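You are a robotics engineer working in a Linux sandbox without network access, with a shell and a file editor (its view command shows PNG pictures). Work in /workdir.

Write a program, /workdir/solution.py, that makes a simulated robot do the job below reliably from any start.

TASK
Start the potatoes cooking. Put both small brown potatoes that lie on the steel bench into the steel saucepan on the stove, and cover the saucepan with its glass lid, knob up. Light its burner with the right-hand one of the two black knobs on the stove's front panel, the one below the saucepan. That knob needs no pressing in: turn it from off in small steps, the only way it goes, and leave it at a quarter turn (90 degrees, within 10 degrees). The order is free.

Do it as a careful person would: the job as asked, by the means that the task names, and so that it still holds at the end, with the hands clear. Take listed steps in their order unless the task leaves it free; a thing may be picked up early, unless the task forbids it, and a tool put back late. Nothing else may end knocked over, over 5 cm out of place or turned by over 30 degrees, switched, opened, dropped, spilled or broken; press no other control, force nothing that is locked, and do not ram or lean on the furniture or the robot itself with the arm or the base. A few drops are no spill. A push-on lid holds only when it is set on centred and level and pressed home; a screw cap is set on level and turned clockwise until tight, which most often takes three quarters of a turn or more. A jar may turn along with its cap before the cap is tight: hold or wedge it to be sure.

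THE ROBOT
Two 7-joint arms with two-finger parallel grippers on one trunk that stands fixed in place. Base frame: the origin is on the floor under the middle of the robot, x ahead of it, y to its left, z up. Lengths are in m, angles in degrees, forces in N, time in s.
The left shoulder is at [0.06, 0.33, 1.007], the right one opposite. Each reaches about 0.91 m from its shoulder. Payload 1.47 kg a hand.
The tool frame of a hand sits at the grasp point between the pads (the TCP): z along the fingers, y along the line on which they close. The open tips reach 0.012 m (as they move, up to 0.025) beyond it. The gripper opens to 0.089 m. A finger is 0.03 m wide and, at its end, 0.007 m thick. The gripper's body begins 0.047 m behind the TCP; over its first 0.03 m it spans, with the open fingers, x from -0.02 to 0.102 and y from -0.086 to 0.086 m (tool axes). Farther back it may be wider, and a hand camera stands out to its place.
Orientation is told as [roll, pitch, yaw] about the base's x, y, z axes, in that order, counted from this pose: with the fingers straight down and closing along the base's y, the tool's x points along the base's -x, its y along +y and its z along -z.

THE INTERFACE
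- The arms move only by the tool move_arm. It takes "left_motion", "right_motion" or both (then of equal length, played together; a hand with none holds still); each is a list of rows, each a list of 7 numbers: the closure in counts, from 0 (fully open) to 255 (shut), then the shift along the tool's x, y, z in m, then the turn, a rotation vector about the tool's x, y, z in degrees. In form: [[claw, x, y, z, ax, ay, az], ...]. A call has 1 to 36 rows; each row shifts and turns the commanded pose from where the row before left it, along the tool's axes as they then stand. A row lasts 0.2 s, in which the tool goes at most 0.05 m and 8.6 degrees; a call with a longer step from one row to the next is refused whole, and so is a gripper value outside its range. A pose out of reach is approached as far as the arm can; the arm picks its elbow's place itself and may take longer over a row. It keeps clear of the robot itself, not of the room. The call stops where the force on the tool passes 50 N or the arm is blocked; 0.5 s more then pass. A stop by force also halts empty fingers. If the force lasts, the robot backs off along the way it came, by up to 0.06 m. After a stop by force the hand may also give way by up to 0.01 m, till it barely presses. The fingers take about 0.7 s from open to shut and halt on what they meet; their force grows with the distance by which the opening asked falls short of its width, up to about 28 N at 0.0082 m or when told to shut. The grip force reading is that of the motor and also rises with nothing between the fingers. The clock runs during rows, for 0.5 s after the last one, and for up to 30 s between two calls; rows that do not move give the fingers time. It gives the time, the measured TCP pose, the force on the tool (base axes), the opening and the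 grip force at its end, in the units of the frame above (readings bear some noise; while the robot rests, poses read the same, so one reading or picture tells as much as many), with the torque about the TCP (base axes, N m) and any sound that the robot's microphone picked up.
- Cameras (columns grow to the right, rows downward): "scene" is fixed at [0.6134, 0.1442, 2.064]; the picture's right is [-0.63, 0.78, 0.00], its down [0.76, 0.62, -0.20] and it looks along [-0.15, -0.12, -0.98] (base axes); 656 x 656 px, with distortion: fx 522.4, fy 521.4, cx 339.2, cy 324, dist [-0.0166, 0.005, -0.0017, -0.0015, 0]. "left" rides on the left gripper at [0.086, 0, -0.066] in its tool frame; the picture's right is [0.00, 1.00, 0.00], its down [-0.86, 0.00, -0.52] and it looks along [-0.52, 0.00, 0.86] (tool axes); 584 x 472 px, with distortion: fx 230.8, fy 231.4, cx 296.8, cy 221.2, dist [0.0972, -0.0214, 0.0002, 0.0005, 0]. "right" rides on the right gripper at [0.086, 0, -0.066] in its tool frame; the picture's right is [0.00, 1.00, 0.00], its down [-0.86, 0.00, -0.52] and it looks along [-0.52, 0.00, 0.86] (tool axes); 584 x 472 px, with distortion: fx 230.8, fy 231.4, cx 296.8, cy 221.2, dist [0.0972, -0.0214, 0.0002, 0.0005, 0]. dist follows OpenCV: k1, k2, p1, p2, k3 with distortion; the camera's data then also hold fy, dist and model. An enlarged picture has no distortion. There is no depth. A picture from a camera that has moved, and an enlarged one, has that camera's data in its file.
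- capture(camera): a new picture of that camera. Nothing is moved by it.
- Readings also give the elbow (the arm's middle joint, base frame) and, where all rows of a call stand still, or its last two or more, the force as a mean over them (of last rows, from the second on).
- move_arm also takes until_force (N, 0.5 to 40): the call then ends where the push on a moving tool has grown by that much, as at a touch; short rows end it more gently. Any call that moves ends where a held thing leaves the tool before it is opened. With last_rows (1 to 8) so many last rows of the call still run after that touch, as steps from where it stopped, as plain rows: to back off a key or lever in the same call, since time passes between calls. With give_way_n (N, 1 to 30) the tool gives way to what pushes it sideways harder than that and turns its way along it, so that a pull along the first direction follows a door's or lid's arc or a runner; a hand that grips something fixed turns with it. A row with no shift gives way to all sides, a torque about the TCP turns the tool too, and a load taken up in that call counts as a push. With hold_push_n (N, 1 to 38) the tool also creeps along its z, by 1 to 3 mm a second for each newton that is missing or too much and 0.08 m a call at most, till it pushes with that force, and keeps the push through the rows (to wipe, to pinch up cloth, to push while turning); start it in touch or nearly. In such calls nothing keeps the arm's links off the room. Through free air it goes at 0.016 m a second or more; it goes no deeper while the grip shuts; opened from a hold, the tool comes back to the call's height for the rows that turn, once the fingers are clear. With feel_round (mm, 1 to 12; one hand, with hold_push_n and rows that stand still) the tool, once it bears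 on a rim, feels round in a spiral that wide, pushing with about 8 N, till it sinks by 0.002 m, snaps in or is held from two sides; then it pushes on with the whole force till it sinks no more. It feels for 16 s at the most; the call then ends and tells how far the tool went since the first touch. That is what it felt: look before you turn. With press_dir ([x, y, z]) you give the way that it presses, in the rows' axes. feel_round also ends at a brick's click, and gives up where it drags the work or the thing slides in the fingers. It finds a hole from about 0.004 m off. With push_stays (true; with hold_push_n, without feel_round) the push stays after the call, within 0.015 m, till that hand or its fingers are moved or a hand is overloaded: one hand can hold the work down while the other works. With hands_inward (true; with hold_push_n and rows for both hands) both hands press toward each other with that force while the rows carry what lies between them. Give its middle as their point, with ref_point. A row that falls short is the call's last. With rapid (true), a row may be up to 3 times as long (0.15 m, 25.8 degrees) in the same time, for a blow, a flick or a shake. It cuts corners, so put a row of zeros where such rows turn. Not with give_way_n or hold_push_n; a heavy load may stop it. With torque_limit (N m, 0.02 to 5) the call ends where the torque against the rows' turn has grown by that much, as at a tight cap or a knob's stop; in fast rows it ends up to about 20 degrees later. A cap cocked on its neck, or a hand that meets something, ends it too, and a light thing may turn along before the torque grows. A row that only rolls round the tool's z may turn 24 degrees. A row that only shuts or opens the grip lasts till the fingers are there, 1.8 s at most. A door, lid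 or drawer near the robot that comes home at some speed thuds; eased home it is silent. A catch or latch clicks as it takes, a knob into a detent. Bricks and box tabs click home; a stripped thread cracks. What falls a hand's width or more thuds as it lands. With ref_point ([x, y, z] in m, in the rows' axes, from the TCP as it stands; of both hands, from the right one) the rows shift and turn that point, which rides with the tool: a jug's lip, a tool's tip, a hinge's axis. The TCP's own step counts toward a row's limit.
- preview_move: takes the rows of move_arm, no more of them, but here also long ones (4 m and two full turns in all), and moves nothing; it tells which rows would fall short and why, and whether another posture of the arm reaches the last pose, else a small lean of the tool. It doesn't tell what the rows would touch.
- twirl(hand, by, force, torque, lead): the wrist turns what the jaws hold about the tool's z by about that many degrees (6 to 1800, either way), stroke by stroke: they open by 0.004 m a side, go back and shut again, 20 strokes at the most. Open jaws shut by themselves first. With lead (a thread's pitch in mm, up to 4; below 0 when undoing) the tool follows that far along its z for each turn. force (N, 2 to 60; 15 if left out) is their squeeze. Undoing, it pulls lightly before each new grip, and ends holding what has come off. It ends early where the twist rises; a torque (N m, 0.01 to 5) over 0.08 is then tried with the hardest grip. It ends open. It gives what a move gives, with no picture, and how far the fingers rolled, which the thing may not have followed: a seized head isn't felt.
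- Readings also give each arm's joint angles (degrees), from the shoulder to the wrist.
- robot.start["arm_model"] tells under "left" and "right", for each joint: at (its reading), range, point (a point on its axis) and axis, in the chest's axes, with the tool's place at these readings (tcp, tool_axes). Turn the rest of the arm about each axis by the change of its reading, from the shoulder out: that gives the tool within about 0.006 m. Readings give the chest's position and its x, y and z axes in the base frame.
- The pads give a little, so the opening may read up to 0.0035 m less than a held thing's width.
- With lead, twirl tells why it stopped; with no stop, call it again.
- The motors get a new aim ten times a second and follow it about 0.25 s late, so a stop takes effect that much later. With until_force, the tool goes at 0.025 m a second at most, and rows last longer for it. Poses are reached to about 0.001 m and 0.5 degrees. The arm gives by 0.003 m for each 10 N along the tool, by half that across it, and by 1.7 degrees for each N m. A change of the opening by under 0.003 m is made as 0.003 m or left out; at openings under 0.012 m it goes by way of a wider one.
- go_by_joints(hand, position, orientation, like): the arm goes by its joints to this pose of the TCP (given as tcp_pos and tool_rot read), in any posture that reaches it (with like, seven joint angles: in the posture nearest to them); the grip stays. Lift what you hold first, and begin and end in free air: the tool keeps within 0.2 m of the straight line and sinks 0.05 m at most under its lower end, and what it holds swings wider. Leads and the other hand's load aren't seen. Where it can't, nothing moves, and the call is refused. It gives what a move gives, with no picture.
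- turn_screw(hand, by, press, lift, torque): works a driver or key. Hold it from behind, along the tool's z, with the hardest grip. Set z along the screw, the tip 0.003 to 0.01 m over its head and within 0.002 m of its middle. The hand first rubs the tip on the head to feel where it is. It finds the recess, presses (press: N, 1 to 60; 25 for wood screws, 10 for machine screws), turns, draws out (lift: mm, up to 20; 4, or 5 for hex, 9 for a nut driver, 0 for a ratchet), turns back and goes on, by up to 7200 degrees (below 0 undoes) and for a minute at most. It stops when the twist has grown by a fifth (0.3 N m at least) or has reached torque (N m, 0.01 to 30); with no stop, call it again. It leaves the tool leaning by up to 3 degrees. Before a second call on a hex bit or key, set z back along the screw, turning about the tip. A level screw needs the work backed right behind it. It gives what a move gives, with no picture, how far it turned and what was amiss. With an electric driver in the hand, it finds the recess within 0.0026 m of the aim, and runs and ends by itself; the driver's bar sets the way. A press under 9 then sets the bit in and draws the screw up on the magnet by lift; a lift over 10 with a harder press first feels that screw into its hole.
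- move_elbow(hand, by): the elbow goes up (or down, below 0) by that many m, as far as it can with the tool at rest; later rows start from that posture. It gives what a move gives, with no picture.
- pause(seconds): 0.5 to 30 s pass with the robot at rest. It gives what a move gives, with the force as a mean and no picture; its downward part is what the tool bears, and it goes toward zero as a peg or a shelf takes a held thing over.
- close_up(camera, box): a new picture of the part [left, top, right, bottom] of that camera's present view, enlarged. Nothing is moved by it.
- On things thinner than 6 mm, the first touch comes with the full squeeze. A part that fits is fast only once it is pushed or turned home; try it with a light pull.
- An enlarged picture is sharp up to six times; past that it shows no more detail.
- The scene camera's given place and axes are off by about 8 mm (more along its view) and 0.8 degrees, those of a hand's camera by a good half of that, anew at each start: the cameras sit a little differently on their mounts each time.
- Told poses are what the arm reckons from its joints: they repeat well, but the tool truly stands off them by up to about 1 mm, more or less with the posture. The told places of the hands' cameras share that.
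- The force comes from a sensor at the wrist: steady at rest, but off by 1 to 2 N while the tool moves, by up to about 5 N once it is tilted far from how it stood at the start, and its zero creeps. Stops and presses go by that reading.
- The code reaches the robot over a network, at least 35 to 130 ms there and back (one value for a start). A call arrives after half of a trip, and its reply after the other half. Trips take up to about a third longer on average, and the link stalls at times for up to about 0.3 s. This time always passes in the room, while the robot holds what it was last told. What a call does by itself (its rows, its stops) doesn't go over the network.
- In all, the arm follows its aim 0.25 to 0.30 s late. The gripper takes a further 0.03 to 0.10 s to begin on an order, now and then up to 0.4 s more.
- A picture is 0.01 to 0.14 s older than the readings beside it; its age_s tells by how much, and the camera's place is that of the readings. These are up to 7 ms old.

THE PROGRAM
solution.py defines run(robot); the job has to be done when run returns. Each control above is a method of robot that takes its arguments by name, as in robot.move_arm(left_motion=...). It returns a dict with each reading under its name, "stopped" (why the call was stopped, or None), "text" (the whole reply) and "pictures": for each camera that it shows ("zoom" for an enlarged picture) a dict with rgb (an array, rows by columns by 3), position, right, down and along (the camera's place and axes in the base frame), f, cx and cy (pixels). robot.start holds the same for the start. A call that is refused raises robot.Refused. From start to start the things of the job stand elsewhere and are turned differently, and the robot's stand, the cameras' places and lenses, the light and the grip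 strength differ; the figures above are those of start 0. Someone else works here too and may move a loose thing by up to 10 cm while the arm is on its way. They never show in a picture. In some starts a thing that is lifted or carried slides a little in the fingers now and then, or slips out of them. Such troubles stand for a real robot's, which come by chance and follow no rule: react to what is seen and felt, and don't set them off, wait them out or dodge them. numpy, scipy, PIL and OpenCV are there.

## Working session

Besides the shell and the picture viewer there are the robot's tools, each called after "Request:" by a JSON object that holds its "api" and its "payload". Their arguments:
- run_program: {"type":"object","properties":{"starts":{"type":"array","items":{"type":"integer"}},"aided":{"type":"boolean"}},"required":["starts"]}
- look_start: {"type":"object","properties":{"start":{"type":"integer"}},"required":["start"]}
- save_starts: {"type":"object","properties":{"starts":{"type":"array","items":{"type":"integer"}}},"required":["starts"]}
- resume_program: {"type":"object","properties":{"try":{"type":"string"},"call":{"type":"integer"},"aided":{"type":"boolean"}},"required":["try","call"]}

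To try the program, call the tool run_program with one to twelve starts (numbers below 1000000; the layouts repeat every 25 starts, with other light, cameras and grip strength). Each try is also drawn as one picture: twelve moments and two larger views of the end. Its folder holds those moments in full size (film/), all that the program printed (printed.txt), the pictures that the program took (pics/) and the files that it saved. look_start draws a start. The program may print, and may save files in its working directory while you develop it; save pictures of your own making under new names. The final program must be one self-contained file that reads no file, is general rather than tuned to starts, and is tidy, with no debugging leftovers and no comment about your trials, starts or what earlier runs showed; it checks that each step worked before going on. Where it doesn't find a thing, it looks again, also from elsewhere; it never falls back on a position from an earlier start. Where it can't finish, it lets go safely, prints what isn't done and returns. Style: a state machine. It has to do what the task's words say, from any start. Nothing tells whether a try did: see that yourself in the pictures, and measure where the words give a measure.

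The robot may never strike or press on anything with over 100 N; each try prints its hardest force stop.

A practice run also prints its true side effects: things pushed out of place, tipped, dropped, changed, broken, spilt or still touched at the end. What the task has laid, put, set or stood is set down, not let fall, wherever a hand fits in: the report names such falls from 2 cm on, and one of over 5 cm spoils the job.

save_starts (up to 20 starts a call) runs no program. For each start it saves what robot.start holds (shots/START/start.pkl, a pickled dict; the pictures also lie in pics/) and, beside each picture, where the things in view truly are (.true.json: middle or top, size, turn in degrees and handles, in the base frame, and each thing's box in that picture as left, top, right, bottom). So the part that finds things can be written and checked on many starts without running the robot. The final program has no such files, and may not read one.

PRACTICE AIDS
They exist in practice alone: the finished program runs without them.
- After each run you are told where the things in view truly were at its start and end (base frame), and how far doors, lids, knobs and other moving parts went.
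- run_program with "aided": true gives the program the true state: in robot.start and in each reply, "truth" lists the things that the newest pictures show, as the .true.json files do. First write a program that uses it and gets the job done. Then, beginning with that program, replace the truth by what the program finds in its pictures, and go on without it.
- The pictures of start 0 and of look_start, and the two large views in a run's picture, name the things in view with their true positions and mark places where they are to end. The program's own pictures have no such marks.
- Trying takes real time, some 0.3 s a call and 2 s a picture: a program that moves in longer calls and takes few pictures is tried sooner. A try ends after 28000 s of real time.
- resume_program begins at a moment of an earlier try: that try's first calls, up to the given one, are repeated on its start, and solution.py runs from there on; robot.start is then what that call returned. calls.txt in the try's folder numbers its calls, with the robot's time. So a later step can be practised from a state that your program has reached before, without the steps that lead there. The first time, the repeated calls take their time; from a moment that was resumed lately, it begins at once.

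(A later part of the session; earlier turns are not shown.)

Request:
{"api": "run_program", "payload": {"starts": [0,4,5,6,9,10], "aided": true}}

```text
start 0: the program ran to its end; ended at 335 s after 151 calls; force stops 0; side effects: none; picture: runs/009_start0/film.png
truly, at the start (base frame, m): new potato middle [0.396, -0.081, 0.796], turned -127.0 degrees; saucepan middle [0.752, -0.074, 0.967], turned -125.0 degrees; new potato middle [0.398, -0.306, 0.796], turned -76.0 degrees; saucepan lid middle [0.502, 0.465, 0.809], turned 52.0 degrees; right knob of the stove middle [0.625, 0.05, 0.832], turned to 0.0 degrees (shut 0.0, open 160.0)
truly, at the end (base frame, m): new potato middle [0.817, 0.033, 0.945], turned -71.0 degrees; saucepan middle [0.746, -0.077, 0.967], turned -124.0 degrees; new potato middle [0.838, -0.017, 0.943], turned 129.0 degrees; saucepan lid middle [0.794, -0.009, 1.034], turned 57.0 degrees; right knob of the stove middle [0.625, 0.05, 0.832], turned to 89.4 degrees (shut 0.0, open 160.0); chip of garlic middle [0.652, -0.28, 0.797], turned 166.0 degrees; left knob of the stove middle [0.625, 0.34, 0.832], turned to 0.0 degrees (shut 0.0, open 160.0); chip of garlic middle [0.649, -0.299, 0.794], turned -61.0 degrees; piece of spring onion middle [0.663, -0.28, 0.793], turned 148.0 degrees; wooden wok spatula middle [0.746, 0.289, 0.998], turned -106.0 degrees; piece of spring onion middle [0.665, -0.289, 0.797], turned 53.0 degrees; piece of spring onion middle [0.673, -0.273, 0.792], turned -64.0 degrees; white bowl with a dark rim middle [0.68, -0.3, 0.81], turned -90.0 degrees; chip of garlic middle [0.653, -0.316, 0.794], turned -31.0 degrees; chip of garlic middle [0.657, -0.303, 0.79], turned -94.0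 degrees; piece of spring onion middle [0.665, -0.306, 0.796], turned -26.0 degrees
truly, parts that move: right knob of the stove turns from 0 (shut) to 160 (open) degrees: 0 at the start, 0 to 89.8 on the way, 89.4 at the end; left knob of the stove turns from 0 (shut) to 160 (open) degrees: 0 at the start, 0 to 0 on the way, 0 at the end
release_potato: the saucepan does not show where it should
release_potato: the saucepan does not show where it should
sight_pan: the saucepan does not show where it should
All done.

start 4: the program ran to its end; ended at 438 s after 187 calls; force stops 0; side effects: none; picture: runs/009_start4/film.png
truly, at the start (base frame, m): new potato middle [0.601, -0.02, 0.796], turned -34.0 degrees; saucepan middle [0.752, -0.174, 0.967], turned -125.0 degrees; new potato middle [0.424, -0.371, 0.796], turned 7.0 degrees; saucepan lid middle [0.491, 0.239, 0.809], turned -6.0 degrees; right knob of the stove middle [0.625, -0.05, 0.832], turned to 0.0 degrees (shut 0.0, open 160.0)
truly, at the end (base frame, m): new potato middle [0.82, -0.058, 0.941], turned 38.0 degrees; saucepan middle [0.752, -0.174, 0.967], turned -125.0 degrees; new potato middle [0.835, -0.115, 0.943], turned -49.0 degrees; saucepan lid middle [0.491, 0.239, 0.809], turned -6.0 degrees; right knob of the stove middle [0.625, -0.05, 0.832], turned to 0.2 degrees (shut 0.0, open 160.0); right pan support middle [0.8, -0.106, 0.898], turned -90.0 degrees; wooden wok spatula middle [0.746, 0.189, 0.998], turned -106.0 degrees; sliver of ginger middle [0.762, 0.213, 0.93], turned -64.0 degrees; sliver of ginger middle [0.8, 0.219, 0.926], turned -71.0 degrees; sliver of ginger middle [0.821, 0.223, 0.925], turned -142.0 degrees; sliver of ginger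 middle [0.868, 0.218, 0.934], turned -126.0 degrees; sliver of ginger middle [0.794, 0.239, 0.926], turned -46.0 degrees; sliver of ginger middle [0.814, 0.235, 0.923], turned -157.0 degrees; sliver of ginger middle [0.832, 0.235, 0.929], turned 170.0 degrees; sliver of ginger middle [0.797, 0.239, 0.924], turned -172.0 degrees; sliver of ginger middle [0.837, 0.235, 0.928], turned -73.0 degrees
truly, parts that move: right knob of the stove turns from 0 (shut) to 160 (open) degrees: 0 at the start, 0 to 0.4 on the way, 0.2 at the end; left knob of the stove turns from 0 (shut) to 160 (open) degrees: 0 at the start, 0 to 0 on the way, 0 at the end
take_potato: the potato is no longer there
take_potato: the potato is no longer there
take_potato: the potato is no longer there
take_potato: the potato is no longer there
carry_potato: the right arm was stopped: stopped in row 3 (right hand): the held thing left the tool; the commanded pose is now the measured one
take_potato: the right arm was stopped: stopped in row 5 (right hand): the held thing left the tool; the commanded pose is now the measured one
release_potato: the saucepan does not show where it should
sight_pan: the saucepan does not show where it should
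sight_pan: the saucepan does not show where it should
sight_pan: the saucepan does not show where it should
sight_pan: the saucepan does not show where it should
sight_pan: the saucepan does not show where it should
Not done: lid, knob

start 5: the program ran to its end; ended at 431 s after 81 calls; force stops 0; side effects: none; picture: runs/009_start5/film.png
truly, at the start (base frame, m): new potato middle [0.407, -0.268, 0.796], turned -48.0 degrees; saucepan middle [0.702, -0.074, 0.967], turned -125.0 degrees; new potato middle [0.497, -0.289, 0.796], turned -71.0 degrees; saucepan lid middle [0.49, 0.165, 0.809], turned -166.0 degrees; right knob of the stove middle [0.575, 0.05, 0.832], turned to 0.0 degrees (shut 0.0, open 160.0)
truly, at the end (base frame, m): new potato middle [0.767, -0.03, 0.945], turned 71.0 degrees; saucepan middle [0.702, -0.074, 0.967], turned -125.0 degrees; new potato middle [0.771, 0.024, 0.943], turned 84.0 degrees; saucepan lid middle [0.49, 0.165, 0.809], turned -166.0 degrees; right knob of the stove middle [0.575, 0.05, 0.832], turned to 0.0 degrees (shut 0.0, open 160.0); wooden wok spatula middle [0.696, 0.289, 0.998], turned -106.0 degrees; left knob of the stove middle [0.575, 0.34, 0.832], turned to 0.0 degrees (shut 0.0, open 160.0); sliver of ginger middle [0.712, 0.314, 0.93], turned -64.0 degrees; wok middle [0.75, 0.4, 0.969], turned -90.0 degrees; sliver of ginger middle [0.744, 0.339, 0.926], turned -46.0 degrees; sliver of ginger middle [0.75, 0.319, 0.926], turned -71.0 degrees; sliver of ginger middle [0.739, 0.363, 0.923], turned 167.0 degrees; sliver of ginger middle [0.747, 0.34, 0.924], turned -172.0 degrees; sliver of ginger middle [0.751, 0.345, 0.926], turned -179.0 degrees; sliver of ginger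 middle [0.751, 0.349, 0.925], turned -112.0 degrees; sliver of ginger middle [0.753, 0.35, 0.923], turned -65.0 degrees
truly, parts that move: right knob of the stove turns from 0 (shut) to 160 (open) degrees: 0 at the start, 0 to 0 on the way, 0 at the end; left knob of the stove turns from 0 (shut) to 160 (open) degrees: 0 at the start, 0 to 0 on the way, 0 at the end
find_pan: the saucepan does not show where it should
sight_pan: the saucepan does not show where it should
approach_lid: no grasp of the lid leads to the pan
approach_lid: no grasp of the lid leads to the pan
approach_lid: no grasp of the lid leads to the pan
approach_lid: no grasp of the lid leads to the pan
approach_lid: no grasp of the lid leads to the pan
approach_lid: no grasp of the lid leads to the pan
approach_lid: no grasp of the lid leads to the pan
approach_lid: no grasp of the lid leads to the pan
approach_lid: no grasp of the lid leads to the pan
approach_lid: no grasp of the lid leads to the pan
Not done: lid, knob

start 6: the program ran to its end; ended at 395 s after 184 calls; force stops 0; side effects: none; picture: runs/009_start6/film.png
truly, at the start (base frame, m): new potato middle [0.544, -0.062, 0.796], turned 17.0 degrees; saucepan middle [0.752, -0.124, 0.967], turned -125.0 degrees; new potato middle [0.571, -0.202, 0.796], turned -55.0 degrees; saucepan lid middle [0.452, 0.202, 0.809], turned -28.0 degrees; right knob of the stove middle [0.625, 0.0, 0.832], turned to 0.0 degrees (shut 0.0, open 160.0)
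truly, at the end (base frame, m): new potato middle [0.834, -0.016, 0.945], turned 78.0 degrees; saucepan middle [0.752, -0.124, 0.967], turned -125.0 degrees; new potato middle [0.845, -0.062, 0.943], turned -36.0 degrees; saucepan lid middle [0.801, -0.057, 1.034], turned 4.0 degrees; right knob of the stove middle [0.625, 0.0, 0.832], turned to 89.3 degrees (shut 0.0, open 160.0); left knob of the stove middle [0.625, 0.29, 0.832], turned to 0.0 degrees (shut 0.0, open 160.0); wooden wok spatula middle [0.746, 0.239, 0.998], turned -106.0 degrees; right pan support middle [0.8, -0.056, 0.898], turned -90.0 degrees; piece of spring onion middle [0.663, -0.33, 0.793], turned 148.0 degrees; piece of spring onion middle [0.665, -0.339, 0.797], turned 53.0 degrees; piece of spring onion middle [0.673, -0.323, 0.792], turned -64.0 degrees
truly, parts that move: right knob of the stove turns from 0 (shut) to 160 (open) degrees: 0 at the start, 0 to 90 on the way, 89.3 at the end; left knob of the stove turns from 0 (shut) to 160 (open) degrees: 0 at the start, 0 to 0 on the way, 0 at the end
release_potato: the saucepan does not show where it should
release_potato: the saucepan does not show where it should
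release_potato: the saucepan does not show where it should
release_potato: the saucepan does not show where it should
All done.

start 9: the program ran to its end; ended at 449 s after 76 calls; force stops 0; side effects: none; picture: runs/009_start9/film.png
truly, at the start (base frame, m): new potato middle [0.251, -0.087, 0.796], turned 66.0 degrees; saucepan middle [0.652, -0.124, 0.967], turned -125.0 degrees; new potato middle [0.282, -0.423, 0.796], turned 178.0 degrees; saucepan lid middle [0.334, 0.442, 0.809], turned 9.0 degrees; right knob of the stove middle [0.525, 0.0, 0.832], turned to 0.0 degrees (shut 0.0, open 160.0); wooden wok spatula middle [0.646, 0.239, 0.998], turned -106.0 degrees; sliver of ginger middle [0.662, 0.264, 0.93], turned -64.0 degrees; left knob of the stove middle [0.525, 0.29, 0.832], turned to 0.0 degrees (shut 0.0, open 160.0)
truly, at the end (base frame, m): new potato middle [0.722, -0.061, 0.945], turned -29.0 degrees; saucepan middle [0.652, -0.124, 0.967], turned -125.0 degrees; new potato middle [0.692, -0.014, 0.943], turned 141.0 degrees; saucepan lid middle [0.334, 0.442, 0.809], turned 9.0 degrees; right knob of the stove middle [0.525, 0.0, 0.832], turned to 0.0 degrees (shut 0.0, open 160.0); wooden wok spatula middle [0.646, 0.239, 0.998], turned -106.0 degrees; sliver of ginger middle [0.662, 0.264, 0.93], turned -64.0 degrees; left knob of the stove middle [0.525, 0.29, 0.832], turned to 0.0 degrees (shut 0.0, open 160.0); wok middle [0.7, 0.35, 0.969], turned -90.0 degrees; sliver of ginger middle [0.694, 0.289, 0.926], turned -46.0 degrees; sliver of ginger middle [0.7, 0.269, 0.926], turned -71.0 degrees; sliver of ginger middle [0.697, 0.29, 0.924], turned -172.0 degrees; sliver of ginger middle [0.701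, 0.295, 0.926], turned -179.0 degrees; sliver of ginger middle [0.704, 0.287, 0.925], turned -168.0 degrees; sliver of ginger middle [0.714, 0.285, 0.923], turned -157.0 degrees; sliver of ginger middle [0.721, 0.273, 0.925], turned -142.0 degrees
truly, parts that move: right knob of the stove turns from 0 (shut) to 160 (open) degrees: 0 at the start, 0 to 0 on the way, 0 at the end; left knob of the stove turns from 0 (shut) to 160 (open) degrees: 0 at the start, 0 to 0 on the way, 0 at the end
sight_pan: the saucepan does not show where it should
approach_lid: no grasp of the lid leads to the pan
approach_lid: no grasp of the lid leads to the pan
approach_lid: no grasp of the lid leads to the pan
approach_lid: no grasp of the lid leads to the pan
approach_lid: no grasp of the lid leads to the pan
approach_lid: no grasp of the lid leads to the pan
approach_lid: no grasp of the lid leads to the pan
approach_lid: no grasp of the lid leads to the pan
approach_lid: no grasp of the lid leads to the pan
approach_lid: no grasp of the lid leads to the pan
approach_lid: no grasp of the lid leads to the pan
Not done: lid, knob

start 10: the program ran to its end; ended at 268 s after 108 calls; force stops 0; side effects: none; picture: runs/009_start10/film.png
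truly, at the start (base frame, m): new potato middle [0.466, -0.078, 0.796], turned 61.0 degrees; saucepan middle [0.752, -0.174, 0.967], turned -125.0 degrees; new potato middle [0.537, -0.409, 0.796], turned 129.0 degrees; saucepan lid middle [0.525, 0.345, 0.809], turned -173.0 degrees; right knob of the stove middle [0.625, -0.05, 0.832], turned to 0.0 degrees (shut 0.0, open 160.0)
truly, at the end (base frame, m): new potato middle [0.831, -0.11, 0.945], turned -44.0 degrees; saucepan middle [0.752, -0.174, 0.967], turned -125.0 degrees; new potato middle [0.821, -0.056, 0.943], turned -72.0 degrees; saucepan lid middle [0.525, 0.345, 0.809], turned -173.0 degrees; right knob of the stove middle [0.625, -0.05, 0.832], turned to 0.0 degrees (shut 0.0, open 160.0); right pan support middle [0.8, -0.106, 0.898], turned -90.0 degrees; wooden wok spatula middle [0.746, 0.189, 0.998], turned -106.0 degrees; sliver of ginger middle [0.762, 0.213, 0.93], turned -64.0 degrees; sliver of ginger middle [0.8, 0.219, 0.926], turned -71.0 degrees; sliver of ginger middle [0.821, 0.223, 0.925], turned -142.0 degrees; sliver of ginger middle [0.868, 0.218, 0.934], turned -126.0 degrees; sliver of ginger middle [0.794, 0.239, 0.926], turned -46.0 degrees; sliver of ginger middle [0.814, 0.235, 0.923], turned -157.0 degrees; sliver of ginger middle [0.832, 0.235, 0.929], turned 170.0 degrees; sliver of ginger middle [0.797, 0.239, 0.924], turned -172.0 degrees; sliver of ginger middle [0.801, 0.244, 0.926], turned -179.0 degrees
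truly, parts that move: right knob of the stove turns from 0 (shut) to 160 (open) degrees: 0 at the start, 0 to 0 on the way, 0 at the end; left knob of the stove turns from 0 (shut) to 160 (open) degrees: 0 at the start, 0 to 0 on the way, 0 at the end
sight_pan: the saucepan does not show where it should
sight_pan: the saucepan does not show where it should
sight_pan: the saucepan does not show where it should
sight_pan: the saucepan does not show where it should
sight_pan: the saucepan does not show where it should
sight_pan: the saucepan does not show where it should
sight_pan: the saucepan does not show where it should
sight_pan: the saucepan does not show where it should
sight_pan: the saucepan does not show where it should
sight_pan: the saucepan does not show where it should
sight_pan: the saucepan does not show where it should
sight_pan: the saucepan does not show where it should
Not done: lid, knob
```

```bash
cd /workdir; ls; ls runs; wc -l src/*.py; cat src/a_head.py
```

```text
__pycache__
build.sh
dev
pics
runs
shots
solution.py
src
start0
summ.py
v
003_start3
004_start3
005_start3
006_start0
006_start1
006_start10
006_start11
006_start2
006_start5
006_start7
006_start9
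007_start3
008_start3
009_start0
009_start10
009_start4
009_start5
009_start6
009_start9
  120 src/a_head.py
  238 src/b_vision.py
  152 src/c_model.py
  185 src/d_hand.py
  170 src/e_plans.py
  434 src/f_job.py
 1299 total
"""Start the potatoes cooking: both potatoes into the saucepan, the lid on, the burner lit.

The right hand moves the potatoes and turns the knob, the left hand moves the lid. All places
come from the cameras. Moves are tried first on a model of the arm and the kitchen.
Lengths are in m, angles in degrees, places in the base frame.
"""
from collections import Counter, namedtuple
from contextlib import contextmanager
from itertools import product

import cv2
import numpy as np
from scipy.spatial.transform import Rotation

UP = np.array([0.0, 0.0, 1.0])
BENCH = 0.78                                    # height of the bench top

POTATO_HALF = np.array([0.0255, 0.020, 0.016])  # half its length, width and height

PAN_RIM = BENCH + 0.232                         # height of the rim, the pan being on its burner
PAN_FLOOR = BENCH + 0.146
PAN_RADIUS = 0.088
PAN_INSIDE = 0.081
PAN_HANDLE = 0.26                               # from the pan's middle to the handle's end

LID_RADIUS = 0.0895
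LID_WINDOW = 0.082                              # the inner edge of its steel band
LID_BAND = 0.010                                # heights over the lid's lowest edge
LID_GLASS = 0.033
LID_HEAD = 0.0515                               # the widest part of its knob
LID_HEAD_RADIUS = 0.0205
LID_SINK = 0.008                                # how far its flange goes down into the pan

KNOB_AXIS = BENCH + 0.052
KNOB_MARK = 0.0113                              # from the axis to the middle of the red mark
KNOB_BAR = 0.017                                # from the mark back to the knob's skirt
KNOB_PANEL = 0.025                              # from the mark back to the panel
KNOB_GOAL = 90.0

BOWL_RIM = BENCH + 0.059
BOWL_RADIUS = 0.064


class Trouble(Exception):
    """A step did not work; the state machine decides whether to try again."""


# ---------------------------------------------------------------- geometry

Pose = namedtuple("Pose", "place axes")


def turn(axes, *angles):
    return Rotation.from_euler(axes, np.squeeze(angles), degrees=True).as_matrix()


def hand_axes(heading, tilt, roll=0.0):
    """Tool axes whose fingers lean from straight down toward the heading, the camera on top."""
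    return turn("ZY", heading, -tilt) @ np.diag([1.0, -1.0, -1.0]) @ turn("z", roll)


def level(heading):
    return turn("z", heading)[:, 0]


def heading_of(vector):
    return np.degrees(np.arctan2(vector[1], vector[0]))


def apart(a, b):
    """Distance as seen from above."""
    return np.hypot(a[..., 0] - b[..., 0], a[..., 1] - b[..., 1])


def at_height(place, height):
    return np.array([place[0], place[1], height])


def shifted(pose, by):
    return Pose(pose.place + by, pose.axes)


def lean_of(pose):
    """The angle between a pose's z axis and the upright."""
    return np.degrees(np.arccos(np.clip(pose.axes[2, 2], -1, 1)))


def raised(pose, by):
    return Pose(pose.place + by * UP, pose.axes)


def drawn_back(pose, by):
    return Pose(pose.place - by * pose.axes[:, 2], pose.axes)


def between(start, goal, step, step_angle):
    """Evenly spaced poses on the straight way to the goal, which is the last of them."""
    shift = goal.place - start.place
    twist = Rotation.from_matrix(start.axes.T @ goal.axes).as_rotvec()
    count = int(max(np.linalg.norm(shift) / step, np.degrees(np.linalg.norm(twist)) / step_angle)) + 1
    return [Pose(start.place + share * shift, start.axes @ Rotation.from_rotvec(share * twist).as_matrix())
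            for share in np.arange(1, count + 1) / count]


def lattice(middle, span, step):
    """Points about a middle, out to the span along each axis, as an array with one index an axis."""
    counts = [round(reach / step) for reach in span]
    lines = [c + step * np.arange(-n, n + 1) for c, n in zip(middle, counts)]
    return np.stack(np.meshgrid(*lines, indexing="ij"), -1)


def grid_search(score, middle, stages):
    """Maximise score(places, step) over ever finer lattices; give the place and its score."""
    for span, step in stages:
        places = lattice(middle, span, step).reshape(-1, len(span))
        values = score(places, step)
        middle = places[values.argmax()]
    return middle, values.max()
```

```bash
cd /workdir; cat src/b_vision.py
```

```text
# ---------------------------------------------------------------- vision

CIRCLE = np.array([level(angle) for angle in range(0, 360, 6)])
Potato = namedtuple("Potato", "place heading area contrast")


class View:
    """A picture with its camera; shift corrects the camera's place, along its own axes."""

    def __init__(self, picture, shift=(0.0, 0.0, 0.0)):
        self.rgb = cv2.GaussianBlur(picture["rgb"].astype(np.float32), (0, 0), 0.7)
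        self.grey = np.log(self.rgb.mean(2) + 12)
        self.axes = np.array([picture["right"], picture["down"], picture["along"]], float)
        self.origin = np.array(picture["position"]) + np.array(shift) @ self.axes
        self.focal = np.array([picture["f"], picture.get("fy", picture["f"])])
        self.middle = np.array([picture["cx"], picture["cy"]])
        self.dist = np.array(picture.get("dist", np.zeros(5)), float)

    def project(self, points):
        local = (points - self.origin) @ self.axes.T
        depth = np.maximum(local[..., 2], 1e-3)
        x, y = local[..., 0] / depth, local[..., 1] / depth
        k1, k2, p1, p2, k3 = self.dist
        r2 = np.minimum(x * x + y * y, 4.0)
        gain = 1 + r2 * (k1 + r2 * (k2 + r2 * k3))
        bent = [x * gain + 2 * p1 * x * y + p2 * (r2 + 2 * x * x),
                y * gain + 2 * p2 * x * y + p1 * (r2 + 2 * y * y)]
        return np.stack(bent, -1) * self.focal + self.middle

    def sample(self, image, points):
        """The image's values where an array (rows, columns, 3) of points appears; NaN outside."""
        pixels = np.clip(self.project(points), -9, 9999).astype(np.float32)
        return cv2.remap(image, pixels, None, cv2.INTER_LINEAR, borderValue=[np.nan] * 4)

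    def brighter(self, points, offsets):
        """By how much the picture is brighter at points + offsets than at points - offsets."""
        step = self.sample(self.grey, points + offsets) - self.sample(self.grey, points - offsets)
        return np.nan_to_num(step)

    def rays(self, pixels):
        flat = ((np.array(pixels, float) - self.middle) / self.focal).reshape(-1, 1, 2)
        flat = cv2.undistortPoints(flat, np.eye(3), self.dist).reshape(-1, 2)
        return np.c_[flat, np.ones(len(flat))] @ self.axes

    def on_plane(self, pixels, point, normal):
        rays = self.rays(pixels)
        return self.origin + rays * ((point - self.origin) @ normal / (rays @ normal))[:, None]


def camera_shift(views, poses):
    """How far a hand's camera sits off its told place, from the outline of its open fingers."""
    edges = [((0.016, 0.0520, -0.003), (0.016, 0.0520, 0.009), (0, 1, 0)),
             ((0.016, 0.0530, -0.024), (0.016, 0.0530, -0.008), (0, 1, 0)),
             ((-0.011, 0.0444, 0.0114), (0.011, 0.0444, 0.0114), (0, 0, 1)),
             ((-0.0135, 0.0444, -0.021), (-0.0135, 0.0444, 0.008), (-2, 0, 0)),
             ((0.016, 0.0475, 0.0114), (0.016, 0.0505, 0.0114), (0, 0, 1))]
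    sides = [(1, 1, 1), (1, -1, 1)]
    outline = np.vstack([np.linspace(a, b, 8) * side for a, b, _ in edges for side in sides])
    outward = np.vstack([np.tile(n, (8, 1)) * side for _, _, n in edges for side in sides])

    def score(shifts, step):
        steps = [view.brighter(place + outline @ axes.T - (shifts @ view.axes)[:, None],
                               outward @ axes.T * max(step, 0.0005))
                 for view, (place, axes) in zip(views, poses)]
        return np.tanh(1.5 * np.array(steps)).mean((0, 2))

    stages = [([0.0135] * 3, 0.0015), ([0.002] * 3, 0.0005), ([0.0006] * 3, 0.0002)]
    return grid_search(score, np.zeros(3), stages)[0]


def rim_score(views, places, radius, step):
    """How well level circles about the places follow edges, of either sign, in the views."""
    gap = max(0.7 * step, 0.0008)
    points = places[:, None] + radius * CIRCLE
    across = [np.tanh(4 * abs(view.brighter(points, gap * CIRCLE))) for view in views]
    along = [np.tanh(4 * abs(view.brighter(points, gap * np.cross(UP, CIRCLE)))) for view in views]
    return (np.array(across) - np.array(along)).mean((0, 2))


def disc_score(view, places, step):
    """How much darker than their surroundings discs like the lid's knob about the places are."""
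    points = places[:, None] + LID_HEAD_RADIUS * CIRCLE[::2]
    return np.tanh(2 * view.brighter(points, max(step, 0.001) * CIRCLE[::2])).mean(1)


def find_pan(views, near, span):
    """The middle of the saucepan's rim, and how clearly it shows."""
    stages = [((*span, 0), 0.005), ((0.006, 0.006, 0), 0.0015), ((0.002, 0.002, 0), 0.0005)]
    return grid_search(lambda places, step: rim_score(views, places, PAN_RADIUS, step),
                       at_height(near, PAN_RIM), stages)


def find_handle(views, pan):
    """The level direction of the pan's handle: a smooth streak that looks alike in two views."""
    ways = np.array([level(angle) for angle in range(360)])
    outward = np.linspace(0.10, PAN_HANDLE, 40)
    rise = np.interp(outward, [0.09, 0.18, 0.26], [-0.030, -0.006, -0.002])
    spines = pan + ways[:, None] * outward[:, None] + rise[:, None] * UP
    strips = spines[:, :, None] + np.cross(UP, ways)[:, None, None] * np.linspace(-0.014, 0.014, 15)[:, None]
    grey = np.array([view.sample(view.grey, strips.reshape(360, -1, 3)) for view in views])
    grey = grey.reshape(2, *strips.shape[:3])
    across = np.nan_to_num(np.tanh(8 * np.diff(grey, axis=3)))
    along = np.nan_to_num(np.tanh(4 * np.diff(grey, axis=2)))
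    alike = across.prod(0).mean((1, 2))
    streaky = abs(across.mean(2)).mean((0, 2))
    return ways[(alike + streaky - abs(along[..., 3:-3]).mean((0, 2, 3))).argmax()]


def find_bowl(views, near, span):
    """The middle of the white bowl's rim, or None."""
    def score(places, step):
        inside = places[:, None] + 0.05 * CIRCLE[::4]
        white = [np.nan_to_num(view.sample(view.grey, inside) - np.median(view.grey))
                 for view in views]
        return (rim_score(views, places, BOWL_RADIUS, step)
                + 0.3 * np.tanh(3 * np.array(white)).mean((0, 2)))

    place, value = grid_search(score, at_height(near, BOWL_RIM), [((*span, 0), 0.005)])
    return place if value > 0.3 else None


def find_lid(view, near, span):
    """The middle of a level lid's knob, which is a dark disc over a ring, and how clearly it shows."""
    def score(places, step):
        ring = rim_score([view], places - (LID_HEAD - LID_BAND) * UP, (LID_RADIUS + LID_WINDOW) / 2, step)
        return disc_score(view, places, step) + ring

    return grid_search(score, near, [((*span, 0), 0.005), ((0.006, 0.006, 0), 0.002)])


def fit_lid(view, near, span=0.014):
    """The pose of a lid seen from close above, at the middle of its knob, and how clearly it shows."""
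    def poses(values):
        """Values are the knob's place and how far the band has swung out from under it."""
        up = np.c_[-values[:, 3:], np.full(len(values), LID_HEAD - LID_BAND)]
        up /= np.linalg.norm(up, axis=1, keepdims=True)
        ahead = np.cross((0, 1, 0), up)
        ahead /= np.linalg.norm(ahead, axis=1, keepdims=True)
        return values[:, None, :3], np.stack([ahead, np.cross(up, ahead), up], 1)

    def score(values, step):
        heads, axes = poses(values)
        gap, outward, around = max(0.7 * step, 0.0006), CIRCLE @ axes, np.cross(UP, CIRCLE) @ axes
        total = np.tanh(2 * view.brighter(heads + LID_HEAD_RADIUS * outward, gap * outward))
        for radius in (LID_RADIUS, LID_WINDOW):
            edge = heads - (LID_HEAD - LID_BAND) * axes[:, None, 2] + radius * outward
            total += (np.tanh(4 * abs(view.brighter(edge, gap * outward)))
                      - np.tanh(4 * abs(view.brighter(edge, gap * around))))
        return total.mean(1)

    head, _ = grid_search(lambda places, step: disc_score(view, places, step), near,
                          [((span, span, 0), 0.002), ((0.002, 0.002, 0), 0.0005)])
    stages = [((0, 0, 0.009, 0.012, 0.012), 0.001), ([0.002] * 5, 0.001), ([0.001] * 5, 0.0005),
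              ([0.00025] * 5, 0.00025)]
    values, clarity = grid_search(score, np.r_[head, 0, 0], stages)
    return Pose(values[:3], poses(values[None])[1][0].T), clarity


def find_potatoes(view, near, span):
    """Potato-sized yellow-brown blobs on the level of near, the clearest first."""
    step = 0.002
    grid = lattice(near, (*span, 0), step)[:, :, 0]
    rgb = view.sample(view.rgb, grid)
    unseen = np.isnan(rgb[..., 0])
    rgb = np.nan_to_num(rgb)
    warmth = cv2.GaussianBlur(np.log((rgb[..., 0] + 30) / (rgb[..., 2] + 30)), (0, 0), 0.8)
    disc = cv2.getStructuringElement(cv2.MORPH_ELLIPSE, (33, 33))
    lifted = cv2.morphologyEx(warmth, cv2.MORPH_TOPHAT, disc)
    count, patches = cv2.connectedComponents((lifted > 0.15).astype(np.uint8))
    found = []
    for patch in range(1, count):
        inside = patches == patch
        if inside.sum() * step ** 2 < 0.0007:
            continue
        peak = np.percentile(lifted[inside], 90)
        blob = (inside & (lifted > 0.55 * peak)).astype(np.uint8)
        blob = cv2.morphologyEx(blob, cv2.MORPH_OPEN, np.ones((5, 5), np.uint8))
        red, green, blue = np.log(rgb[inside].mean(0) + 8)
        if red - green > 0.52 * (red - blue) or red - green < 0.12 * (red - blue):
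            continue
        pieces, labels = cv2.connectedComponents(blob)
        for piece in range(1, pieces):
            mask = labels == piece
            cut_off = unseen[cv2.dilate(mask.astype(np.uint8), None) > 0].any()
            if not cut_off:
                found += shape_potatoes(view, grid[mask], step, peak)
    return sorted(found, key=lambda potato: -potato.contrast)


def shape_potatoes(view, points, step, contrast):
    """Read a blob as one potato, as two that touch, or as none."""
    place = points.mean(0)
    slant = (place - view.origin)[:2] / (view.origin[2] - place[2])
    spread = np.cov(points[:, :2].T) - np.outer(slant, slant) * POTATO_HALF[2] ** 2 / 4
    moments, ways = np.linalg.eigh(spread)
    width, length = 4 * np.sqrt(np.maximum(moments, 1e-9))
    area = np.pi / 4 * width * length
    if width < 0.022 or length < 0.034 or width > 0.062 or length > 0.125:
        return []
    if length < 0.070:
        return [Potato(place, heading_of(ways[:, 1]), area, contrast)]
    ahead = (points - place)[:, :2] @ ways[:, 1] > 0
    halves = [shape_potatoes(view, half, step, contrast) for half in (points[ahead], points[~ahead])]
    return halves[0] + halves[1] if all(halves) else []


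def red_marks(view):
    """Pixels of the small red marks on black in a view, each as an array (n, 2), the largest first."""
    red, green, blue = np.moveaxis(view.rgb, 2, 0)
    redness = (red - green) - np.maximum(green - blue, 0)
    count, labels = cv2.connectedComponents(((redness > 14) & (red > 1.45 * green)).astype(np.uint8))
    marks = []
    for label in range(1, count):
        inside = labels == label
        around = cv2.dilate(inside.astype(np.uint8), None, iterations=5) > 0
        if inside.sum() >= 8 and np.median(green[around & ~inside]) < 75:
            rows, columns = np.nonzero(inside & (redness > 0.4 * redness[inside].max()))
            marks.append(np.c_[columns, rows])
    return sorted(marks, key=len, reverse=True)


def upright_marks(view, near, reach):
    """Places of the marks of knobs that are off, within reach of near, the largest first."""
    places = [view.on_plane(mark, (KNOB_AXIS + KNOB_MARK) * UP, UP).mean(0) for mark in red_marks(view)]
    return [place for place in places if apart(place, near) < reach]


def knob_angle(view, knob):
    """How far the knob's mark is turned to the left from upright, or None if it does not show."""
    for mark in red_marks(view):
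        points = (view.on_plane(mark, knob.place, knob.axes[:, 0]) - knob.place) @ knob.axes[:, 1:]
        spread, ways = np.linalg.eigh(np.cov(points.T))
        if np.linalg.norm(points.mean(0)) < 2 * KNOB_MARK and spread[1] > 0.002 ** 2:
            left, up = ways[:, 1] * np.sign(ways[:, 1] @ points.mean(0))
            return np.degrees(np.arctan2(left, up))
    return None
```

```bash
cd /workdir; cat src/c_model.py src/d_hand.py
```

```text
# ---------------------------------------------------------------- models of the robot and the kitchen

OPEN = 0.0888                                   # the gripper's full opening
WRIST_REACH = 0.640                             # from the shoulder, the elbow all but straight


def finger_swing(width):
    return np.arcsin((width / 2 - 0.009) / 0.055)


def finger_tip(width):
    """How far the tips reach beyond the TCP at this opening."""
    return 0.055 * np.cos(finger_swing(width)) - 0.030


def hand_points(*widths):
    """Points on the hand's outer edges at these openings, in tool axes."""
    lines = [[(-.020, .048, -.047), (-.022, .050, -.100), (-.020, .044, -.147), (-.020, .040, -.190)],
             [(.028, .048, -.047), (.028, .050, -.100), (.025, .044, -.147), (.020, .040, -.190)],
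             [(-.020, .017, -.047), (-.030, .017, -.080), (-.056, .017, -.080), (-.056, .017, -.115),
              (-.038, .017, -.147), (-.038, .017, -.190)],
             [(.028, .014, -.047), (.035, .014, -.110), (.072, .014, -.078), (.092, .014, -.062),
              (.108, .014, -.082), (.088, .014, -.100), (.038, .014, -.130)]]
    for width, side in product(widths, (-1, 1)):
        pad, tip, swing = width / 2, finger_tip(width), finger_swing(width) + 0.40
        knuckle = (.008, .035 + .057 * np.sin(swing), -.091 + .057 * np.cos(swing))
        finger = [(0, pad, tip), (.016, pad, tip), (.016, pad + .007, tip), (.016, pad + .008, tip - .038),
                  (.012, pad + .020, tip - .043), knuckle, (.008, .040, -.095)]
        lines.append(np.array(finger) * (side, 1, 1))
    half = np.vstack([np.linspace(a, b, int(np.linalg.norm(np.subtract(a, b)) / 0.012) + 2)
                      for line in lines for a, b in zip(line, line[1:])])
    return np.vstack([half, half * (1, -1, 1)])


def wrist_stretch(shoulder, places, axes):
    """The least distance from the shoulder to the wrist with the TCP at these places."""
    behind = places - 0.247 * axes[:, 2] - shoulder
    lengthwise = behind @ axes[:, 2]
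    return np.hypot(lengthwise, np.sqrt((behind ** 2).sum(-1) - lengthwise ** 2) - 0.076)


class Chain:
    """The kinematics of one arm, joint angles in radians."""

    def __init__(self, model, chest):
        self.rest = np.radians(model["at"])
        self.limits = np.radians(model["range"]).T
        self.points = np.array(model["point"]) + chest
        self.directions = np.array(model["axis"])
        self.tool = Pose(np.array(model["tcp"]) + chest, np.array(model["tool_axes"]).T)
        self.shoulder = self.points[0]

    def forward(self, joints):
        """The tool's pose, and a point on each joint's axis with the axis' direction."""
        turns = Rotation.from_rotvec(self.directions * (joints - self.rest)[:, None]).as_matrix()
        axes, shift, points, directions = np.eye(3), np.zeros(3), [], []
        for point, direction, turned in zip(self.points, self.directions, turns):
            points.append(axes @ point + shift)
            directions.append(axes @ direction)
            shift, axes = shift + axes @ (point - turned @ point), axes @ turned
        tool = Pose(axes @ self.tool.place + shift, axes @ self.tool.axes)
        return tool, np.array(points), np.array(directions)

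    def reach(self, joints, goal):
        """The nearest joint angles that put the tool at the goal, or None."""
        for _ in range(25):
            tool, points, directions = self.forward(joints)
            twist = Rotation.from_matrix(goal.axes @ tool.axes.T).as_rotvec()
            error = np.r_[goal.place - tool.place, 0.3 * twist]
            if np.linalg.norm(error) < 0.0005:
                within = (joints > self.limits[0] + 0.06) & (joints < self.limits[1] - 0.06)
                return joints if within.all() else None
            jacobian = np.c_[np.cross(directions, tool.place - points), 0.3 * directions].T
            change = jacobian.T @ np.linalg.solve(jacobian @ jacobian.T + 1e-4 * np.eye(6), error)
            joints = joints + change * min(1.0, 0.3 / abs(change).max())
        return None

    def balls(self, joints):
        """Middles and radii of balls that enclose the arm from the elbow to the flange."""
        tool, points, _ = self.forward(joints)
        forearm = np.linspace(points[3], points[4], 5)
        flange = tool.place - np.outer([0.20, 0.24], tool.axes[:, 2])
        return np.vstack([forearm, flange]), np.array([0.09, 0.08, 0.07, 0.07, 0.075, 0.05, 0.05])


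def from_box(points, low, high):
    """Signed distance from a box."""
    beyond = np.maximum(np.array(low) - points, points - np.array(high))
    return np.linalg.norm(np.maximum(beyond, 0), axis=-1) + np.minimum(beyond.max(-1), 0)


def from_ring(points, middle, outer, low, high, inner=-1.0):
    """Signed distance from an upright cylinder, which is hollow if it has an inner radius."""
    flat = np.stack([apart(points, middle), points[..., 2]], -1)
    return from_box(flat, (inner, low), (outer, high))


class Kitchen:
    """What has been found so far, and how much room it leaves."""

    def __init__(self, shoulders):
        self.shoulders = shoulders
        self.knob = None        # pose of the right knob: on its axis at the mark, x into the stove
        self.pan = None         # middle of the rim
        self.handle = None      # direction of the pan's handle
        self.bowl = None
        self.lid = None         # middle of its knob
        self.potatoes = []      # those outside the pan
        self.in_pan = []

    def remove(self, thing):
        self.potatoes = [potato for potato in self.potatoes if potato is not thing]
        self.lid = None if self.lid is thing else self.lid

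    @contextmanager
    def lacking(self, thing):
        """Plan for a while as if this potato or the lid had been picked up."""
        kept = self.potatoes, self.lid
        self.remove(thing)
        yield
        self.potatoes, self.lid = kept

    def room(self, points, without=()):
        """Distance of each point from the nearest thing but the bench top and those named."""
        gaps = [from_ring(points, shoulder, 0.07, 0.7, 1.08) for shoulder in self.shoulders]
        if self.knob is not None:
            local = (points - at_height(self.knob.place, BENCH)) @ self.knob.axes
            stove = from_box(local, (KNOB_PANEL, -0.22, 0), (0.45, 0.52, 0.108))
            other_burner = from_box(local, (KNOB_PANEL - 0.01, 0.07, 0.1), (0.45, 0.60, 0.265))
            wall = 0.635 - local[..., 1]
            other_knob = from_box(local, (0, 0.268, 0.03), (0.03, 0.312, 0.074))
            gaps += [stove, other_burner, wall, other_knob]
            if "knob" not in without:
                gaps.append(from_box(local, (0, -0.005, 0.032), (0.03, 0.005, 0.072)))
                gaps.append(from_box(local, (KNOB_BAR - 0.001, -0.021, 0.031), (0.03, 0.021, 0.073)))
        if self.pan is not None and "pan" not in without:
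            gaps.append(from_ring(points, self.pan, PAN_RADIUS, BENCH + 0.1, PAN_RIM, PAN_INSIDE))
        if self.handle is not None:
            local = (points - self.pan) @ turn("z", heading_of(self.handle))
            gaps.append(from_box(local, (PAN_RADIUS + 0.015, -0.014, -0.04), (PAN_HANDLE, 0.014, -0.008)))
            gaps.append(from_box(local, (0.16, -0.014, -0.03), (PAN_HANDLE + 0.005, 0.014, 0.007)))
        if self.bowl is not None:
            gaps.append(from_ring(points, self.bowl, BOWL_RADIUS + 0.003, BENCH, BOWL_RIM))
        if self.lid is not None and "lid" not in without:
            foot = self.lid[2] - LID_HEAD
            gaps.append(from_ring(points, self.lid, LID_RADIUS, foot, foot + LID_GLASS))
            gaps.append(from_ring(points, self.lid, LID_HEAD_RADIUS, foot, self.lid[2] + 0.007))
        gaps += [np.linalg.norm(points - potato.place, axis=-1) - POTATO_HALF[0]
                 for potato in self.potatoes if id(potato) not in without]
        return np.min(gaps, 0)


# ---------------------------------------------------------------- the hands

FINGERS_DOWN = np.diag([-1.0, 1.0, -1.0])       # the tool axes that are told as no turn at all
Way = namedtuple("Way", "stops joints")
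HOMES = {"left": (Pose(np.array([0.42, 0.27, 1.15]), hand_axes(-10, 35)), [10, -48, 0, 140, 0, 53, 0]),
         "right": (Pose(np.array([0.45, -0.15, 1.14]), hand_axes(20, 40)), [60, -43, -26, 140, -39, 44, 34])}
ASIDE = {"left": Pose(np.array([0.38, 0.40, 1.17]), hand_axes(0, 25)),
         "right": Pose(np.array([0.40, -0.42, 1.17]), hand_axes(0, 25))}


class Hand:
    """One arm with its gripper and its camera."""

    def __init__(self, robot, name, kitchen):
        self.robot, self.name, self.kitchen = robot, name, kitchen
        self.reading = robot.start
        self.chain = Chain(robot.start["arm_model"][name], np.array(robot.start["chest position"]))
        self.home, self.posture = HOMES[name]
        self.aim = self.pose                    # the pose last commanded
        self.claw = 0
        self.load = np.zeros((0, 3))            # points on the thing held, in tool axes
        self.samples = [(View(robot.start["pictures"][name]), self.pose)]
        self.shift = camera_shift(*zip(*self.samples))

    def told(self, what):
        return np.array(self.reading[f"{self.name}_{what}"], float)

    @property
    def pose(self):
        return Pose(self.told("tcp_pos"), turn("xyz", *self.told("tool_rot")) @ FINGERS_DOWN)

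    @property
    def width(self):
        return float(self.told("grip_width"))

    @property
    def here(self):
        return Way([self.pose], np.radians(self.told("joint angles")))

    # seeing

    def look(self):
        """A new picture; the first few with open fingers also serve to place the camera."""
        picture = self.robot.capture(camera=self.name)["pictures"][self.name]
        if self.width > OPEN - 0.001 and len(self.samples) < 4:
            self.samples.append((View(picture), self.pose))
            self.shift = camera_shift(*zip(*self.samples))
        return View(picture, self.shift)

    def look_closer(self, view, point, radius):
        """An enlarged picture of what lies within the radius of a point in the present view."""
        size = np.array(view.rgb.shape[1::-1])
        half = np.clip(view.focal[0] * radius / np.linalg.norm(point - view.origin), 40, size[1] / 2)
        middle = np.clip(view.project(point), half, size - half)
        box = [int(edge) for edge in (*(middle - half), *(middle + half))]
        return View(self.robot.close_up(camera=self.name, box=box)["pictures"]["zoom"], self.shift)

    # planning

    def room(self, pose, body, without=()):
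        """The room that points riding with the tool have at a pose."""
        points = pose.place + body @ pose.axes.T
        return min(self.kitchen.room(points, without).min(), points[:, 2].min() - BENCH)

    def rehearse(self, way, stops, body, margin, without=()):
        """The way continued through the stops, or None if that is out of reach or too tight."""
        if way is None:
            return None
        pose, joints = way.stops[-1], way.joints
        for stop in stops:
            for pose in between(pose, stop, 0.015, 6):
                joints = self.chain.reach(joints, pose)
                if joints is None or self.room(pose, body, without) < margin:
                    return None
                balls, radii = self.chain.balls(joints)
                gaps = np.minimum(self.kitchen.room(balls), balls[:, 2] - BENCH)
                if (gaps < radii).any():
                    return None
        return Way(way.stops + stops, joints)

    def route(self, way, goal, body):
        """The way continued to the goal: straight, over things or round by home; else None."""
        if way is None:
            return None
        start = way.stops[-1]
        margin = min(0.025, self.room(start, body) - 0.003, max(0.8 * self.room(goal, body), 0))
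        detours = [[]]
        for height in BENCH + np.array([0.12, 0.2, 0.34]):
            detours.append([raised(end, height - end.place[2]) for end in (start, goal)
                            if end.place[2] < height])
        detours += [[self.home], [raised(start, 0.1), self.home, raised(goal, 0.1)]]
        ways = (self.rehearse(way, stops + [goal], body, margin) for stops in detours)
        return next(filter(None, ways), None)

    def body(self, *widths):
        """Points on the hand, as it is or at these openings, and on what it holds."""
        return np.vstack([hand_points(*widths or [self.width]), self.load])

    # moving

    def play(self, rows, aim, **options):
        """Run rows that lead to this aim; tell whether all of them ran."""
        for first in range(0, len(rows), 36):
            motion = {f"{self.name}_motion": rows[first:first + 36]}
            self.reading = self.robot.move_arm(**motion, **options)
            if self.reading["stopped"]:
                self.aim = self.pose
                return False
        self.aim = aim
        return True

    def glide(self, stops, step=0.03, **options):
        """Go straight through the stops; tell whether nothing stopped the hand."""
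        rows, last = [], self.aim
        for stop in stops:
            for pose in between(last, stop, step, 7):
                twist = Rotation.from_matrix(last.axes.T @ pose.axes).as_rotvec(degrees=True)
                rows.append([self.claw, *((pose.place - last.place) @ last.axes).tolist(), *twist.tolist()])
                last = pose
        return self.play(rows, last, **options)

    def follow(self, stops, step=0.03):
        """Go through the stops in free air and arrive."""
        for remaining in (stops, stops[-1:]):
            if not self.glide(remaining, step):
                raise Trouble(f"the {self.name} arm was stopped: {self.reading['stopped']}")
            miss = np.linalg.norm(self.pose.place - stops[-1].place)
            if miss < 0.004:
                return
            self.aim = self.pose
        raise Trouble(f"the {self.name} arm fell short by {miss:.3f} m")

    def feel(self, goal, force, step=0.005):
        """Go straight toward the goal till the hand meets this force; tell how much way is left."""
        start = self.aim
        if not self.glide([goal], step, until_force=force) and "row's line" in self.reading["stopped"]:
            here = self.pose.place
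            self.aim = min(between(start, goal, 0.0002, 7), key=lambda pose: np.linalg.norm(pose.place - here))
        return np.linalg.norm(self.pose.place - goal.place)

    def go(self, goal, step=0.03):
        if len(between(self.pose, goal, 0.003, 1.5)) == 1:
            return
        way = self.route(self.here, goal, self.body())
        if way is None:
            raise Trouble(f"the {self.name} arm has no free way to {goal.place.round(3)}")
        self.follow(way.stops[1:], step)

    def go_home(self):
        """Go to the home pose and take the posture from which the work is planned."""
        if self.pose.place[2] < self.home.place[2] + 0.015:
            self.go(self.home)
        if abs(self.told("joint angles") - self.posture).max() > 15:
            angles = Rotation.from_matrix(self.home.axes @ FINGERS_DOWN).as_euler("xyz", degrees=True)
            self.reading = self.robot.go_by_joints(hand=self.name, position=self.home.place.tolist(),
                                                   orientation=angles.tolist(), like=self.posture)
            self.aim = self.pose if self.reading["stopped"] else self.home

    def go_aside(self):
        if np.linalg.norm(self.pose.place - ASIDE[self.name].place) > 0.02:
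            self.go_home()
            self.go(ASIDE[self.name])

    def grip(self, width):
        claw = int(round(255 * (1 - min(width, OPEN) / OPEN)))
        if claw != self.claw or abs(self.width - width) > 0.003:
            self.claw = claw
            self.play([[claw, 0, 0, 0, 0, 0, 0]], self.aim)

    def let_go(self, play):
        """Open by this much more than the thing's width."""
        self.load = self.load[:0]
        self.grip(self.width + play)

    def holds(self):
        return len(self.load) > 0 and self.width > 0.015

    def draw_back(self):
        """Draw the fingers back from whatever they are at, if there is room for that."""
        goal = drawn_back(raised(self.pose, 0.003), 0.05)
        body = self.body()
        if self.rehearse(self.here, [goal], body, min(self.room(self.pose, body), 0) - 0.004):
            self.glide([goal], 0.01)
```

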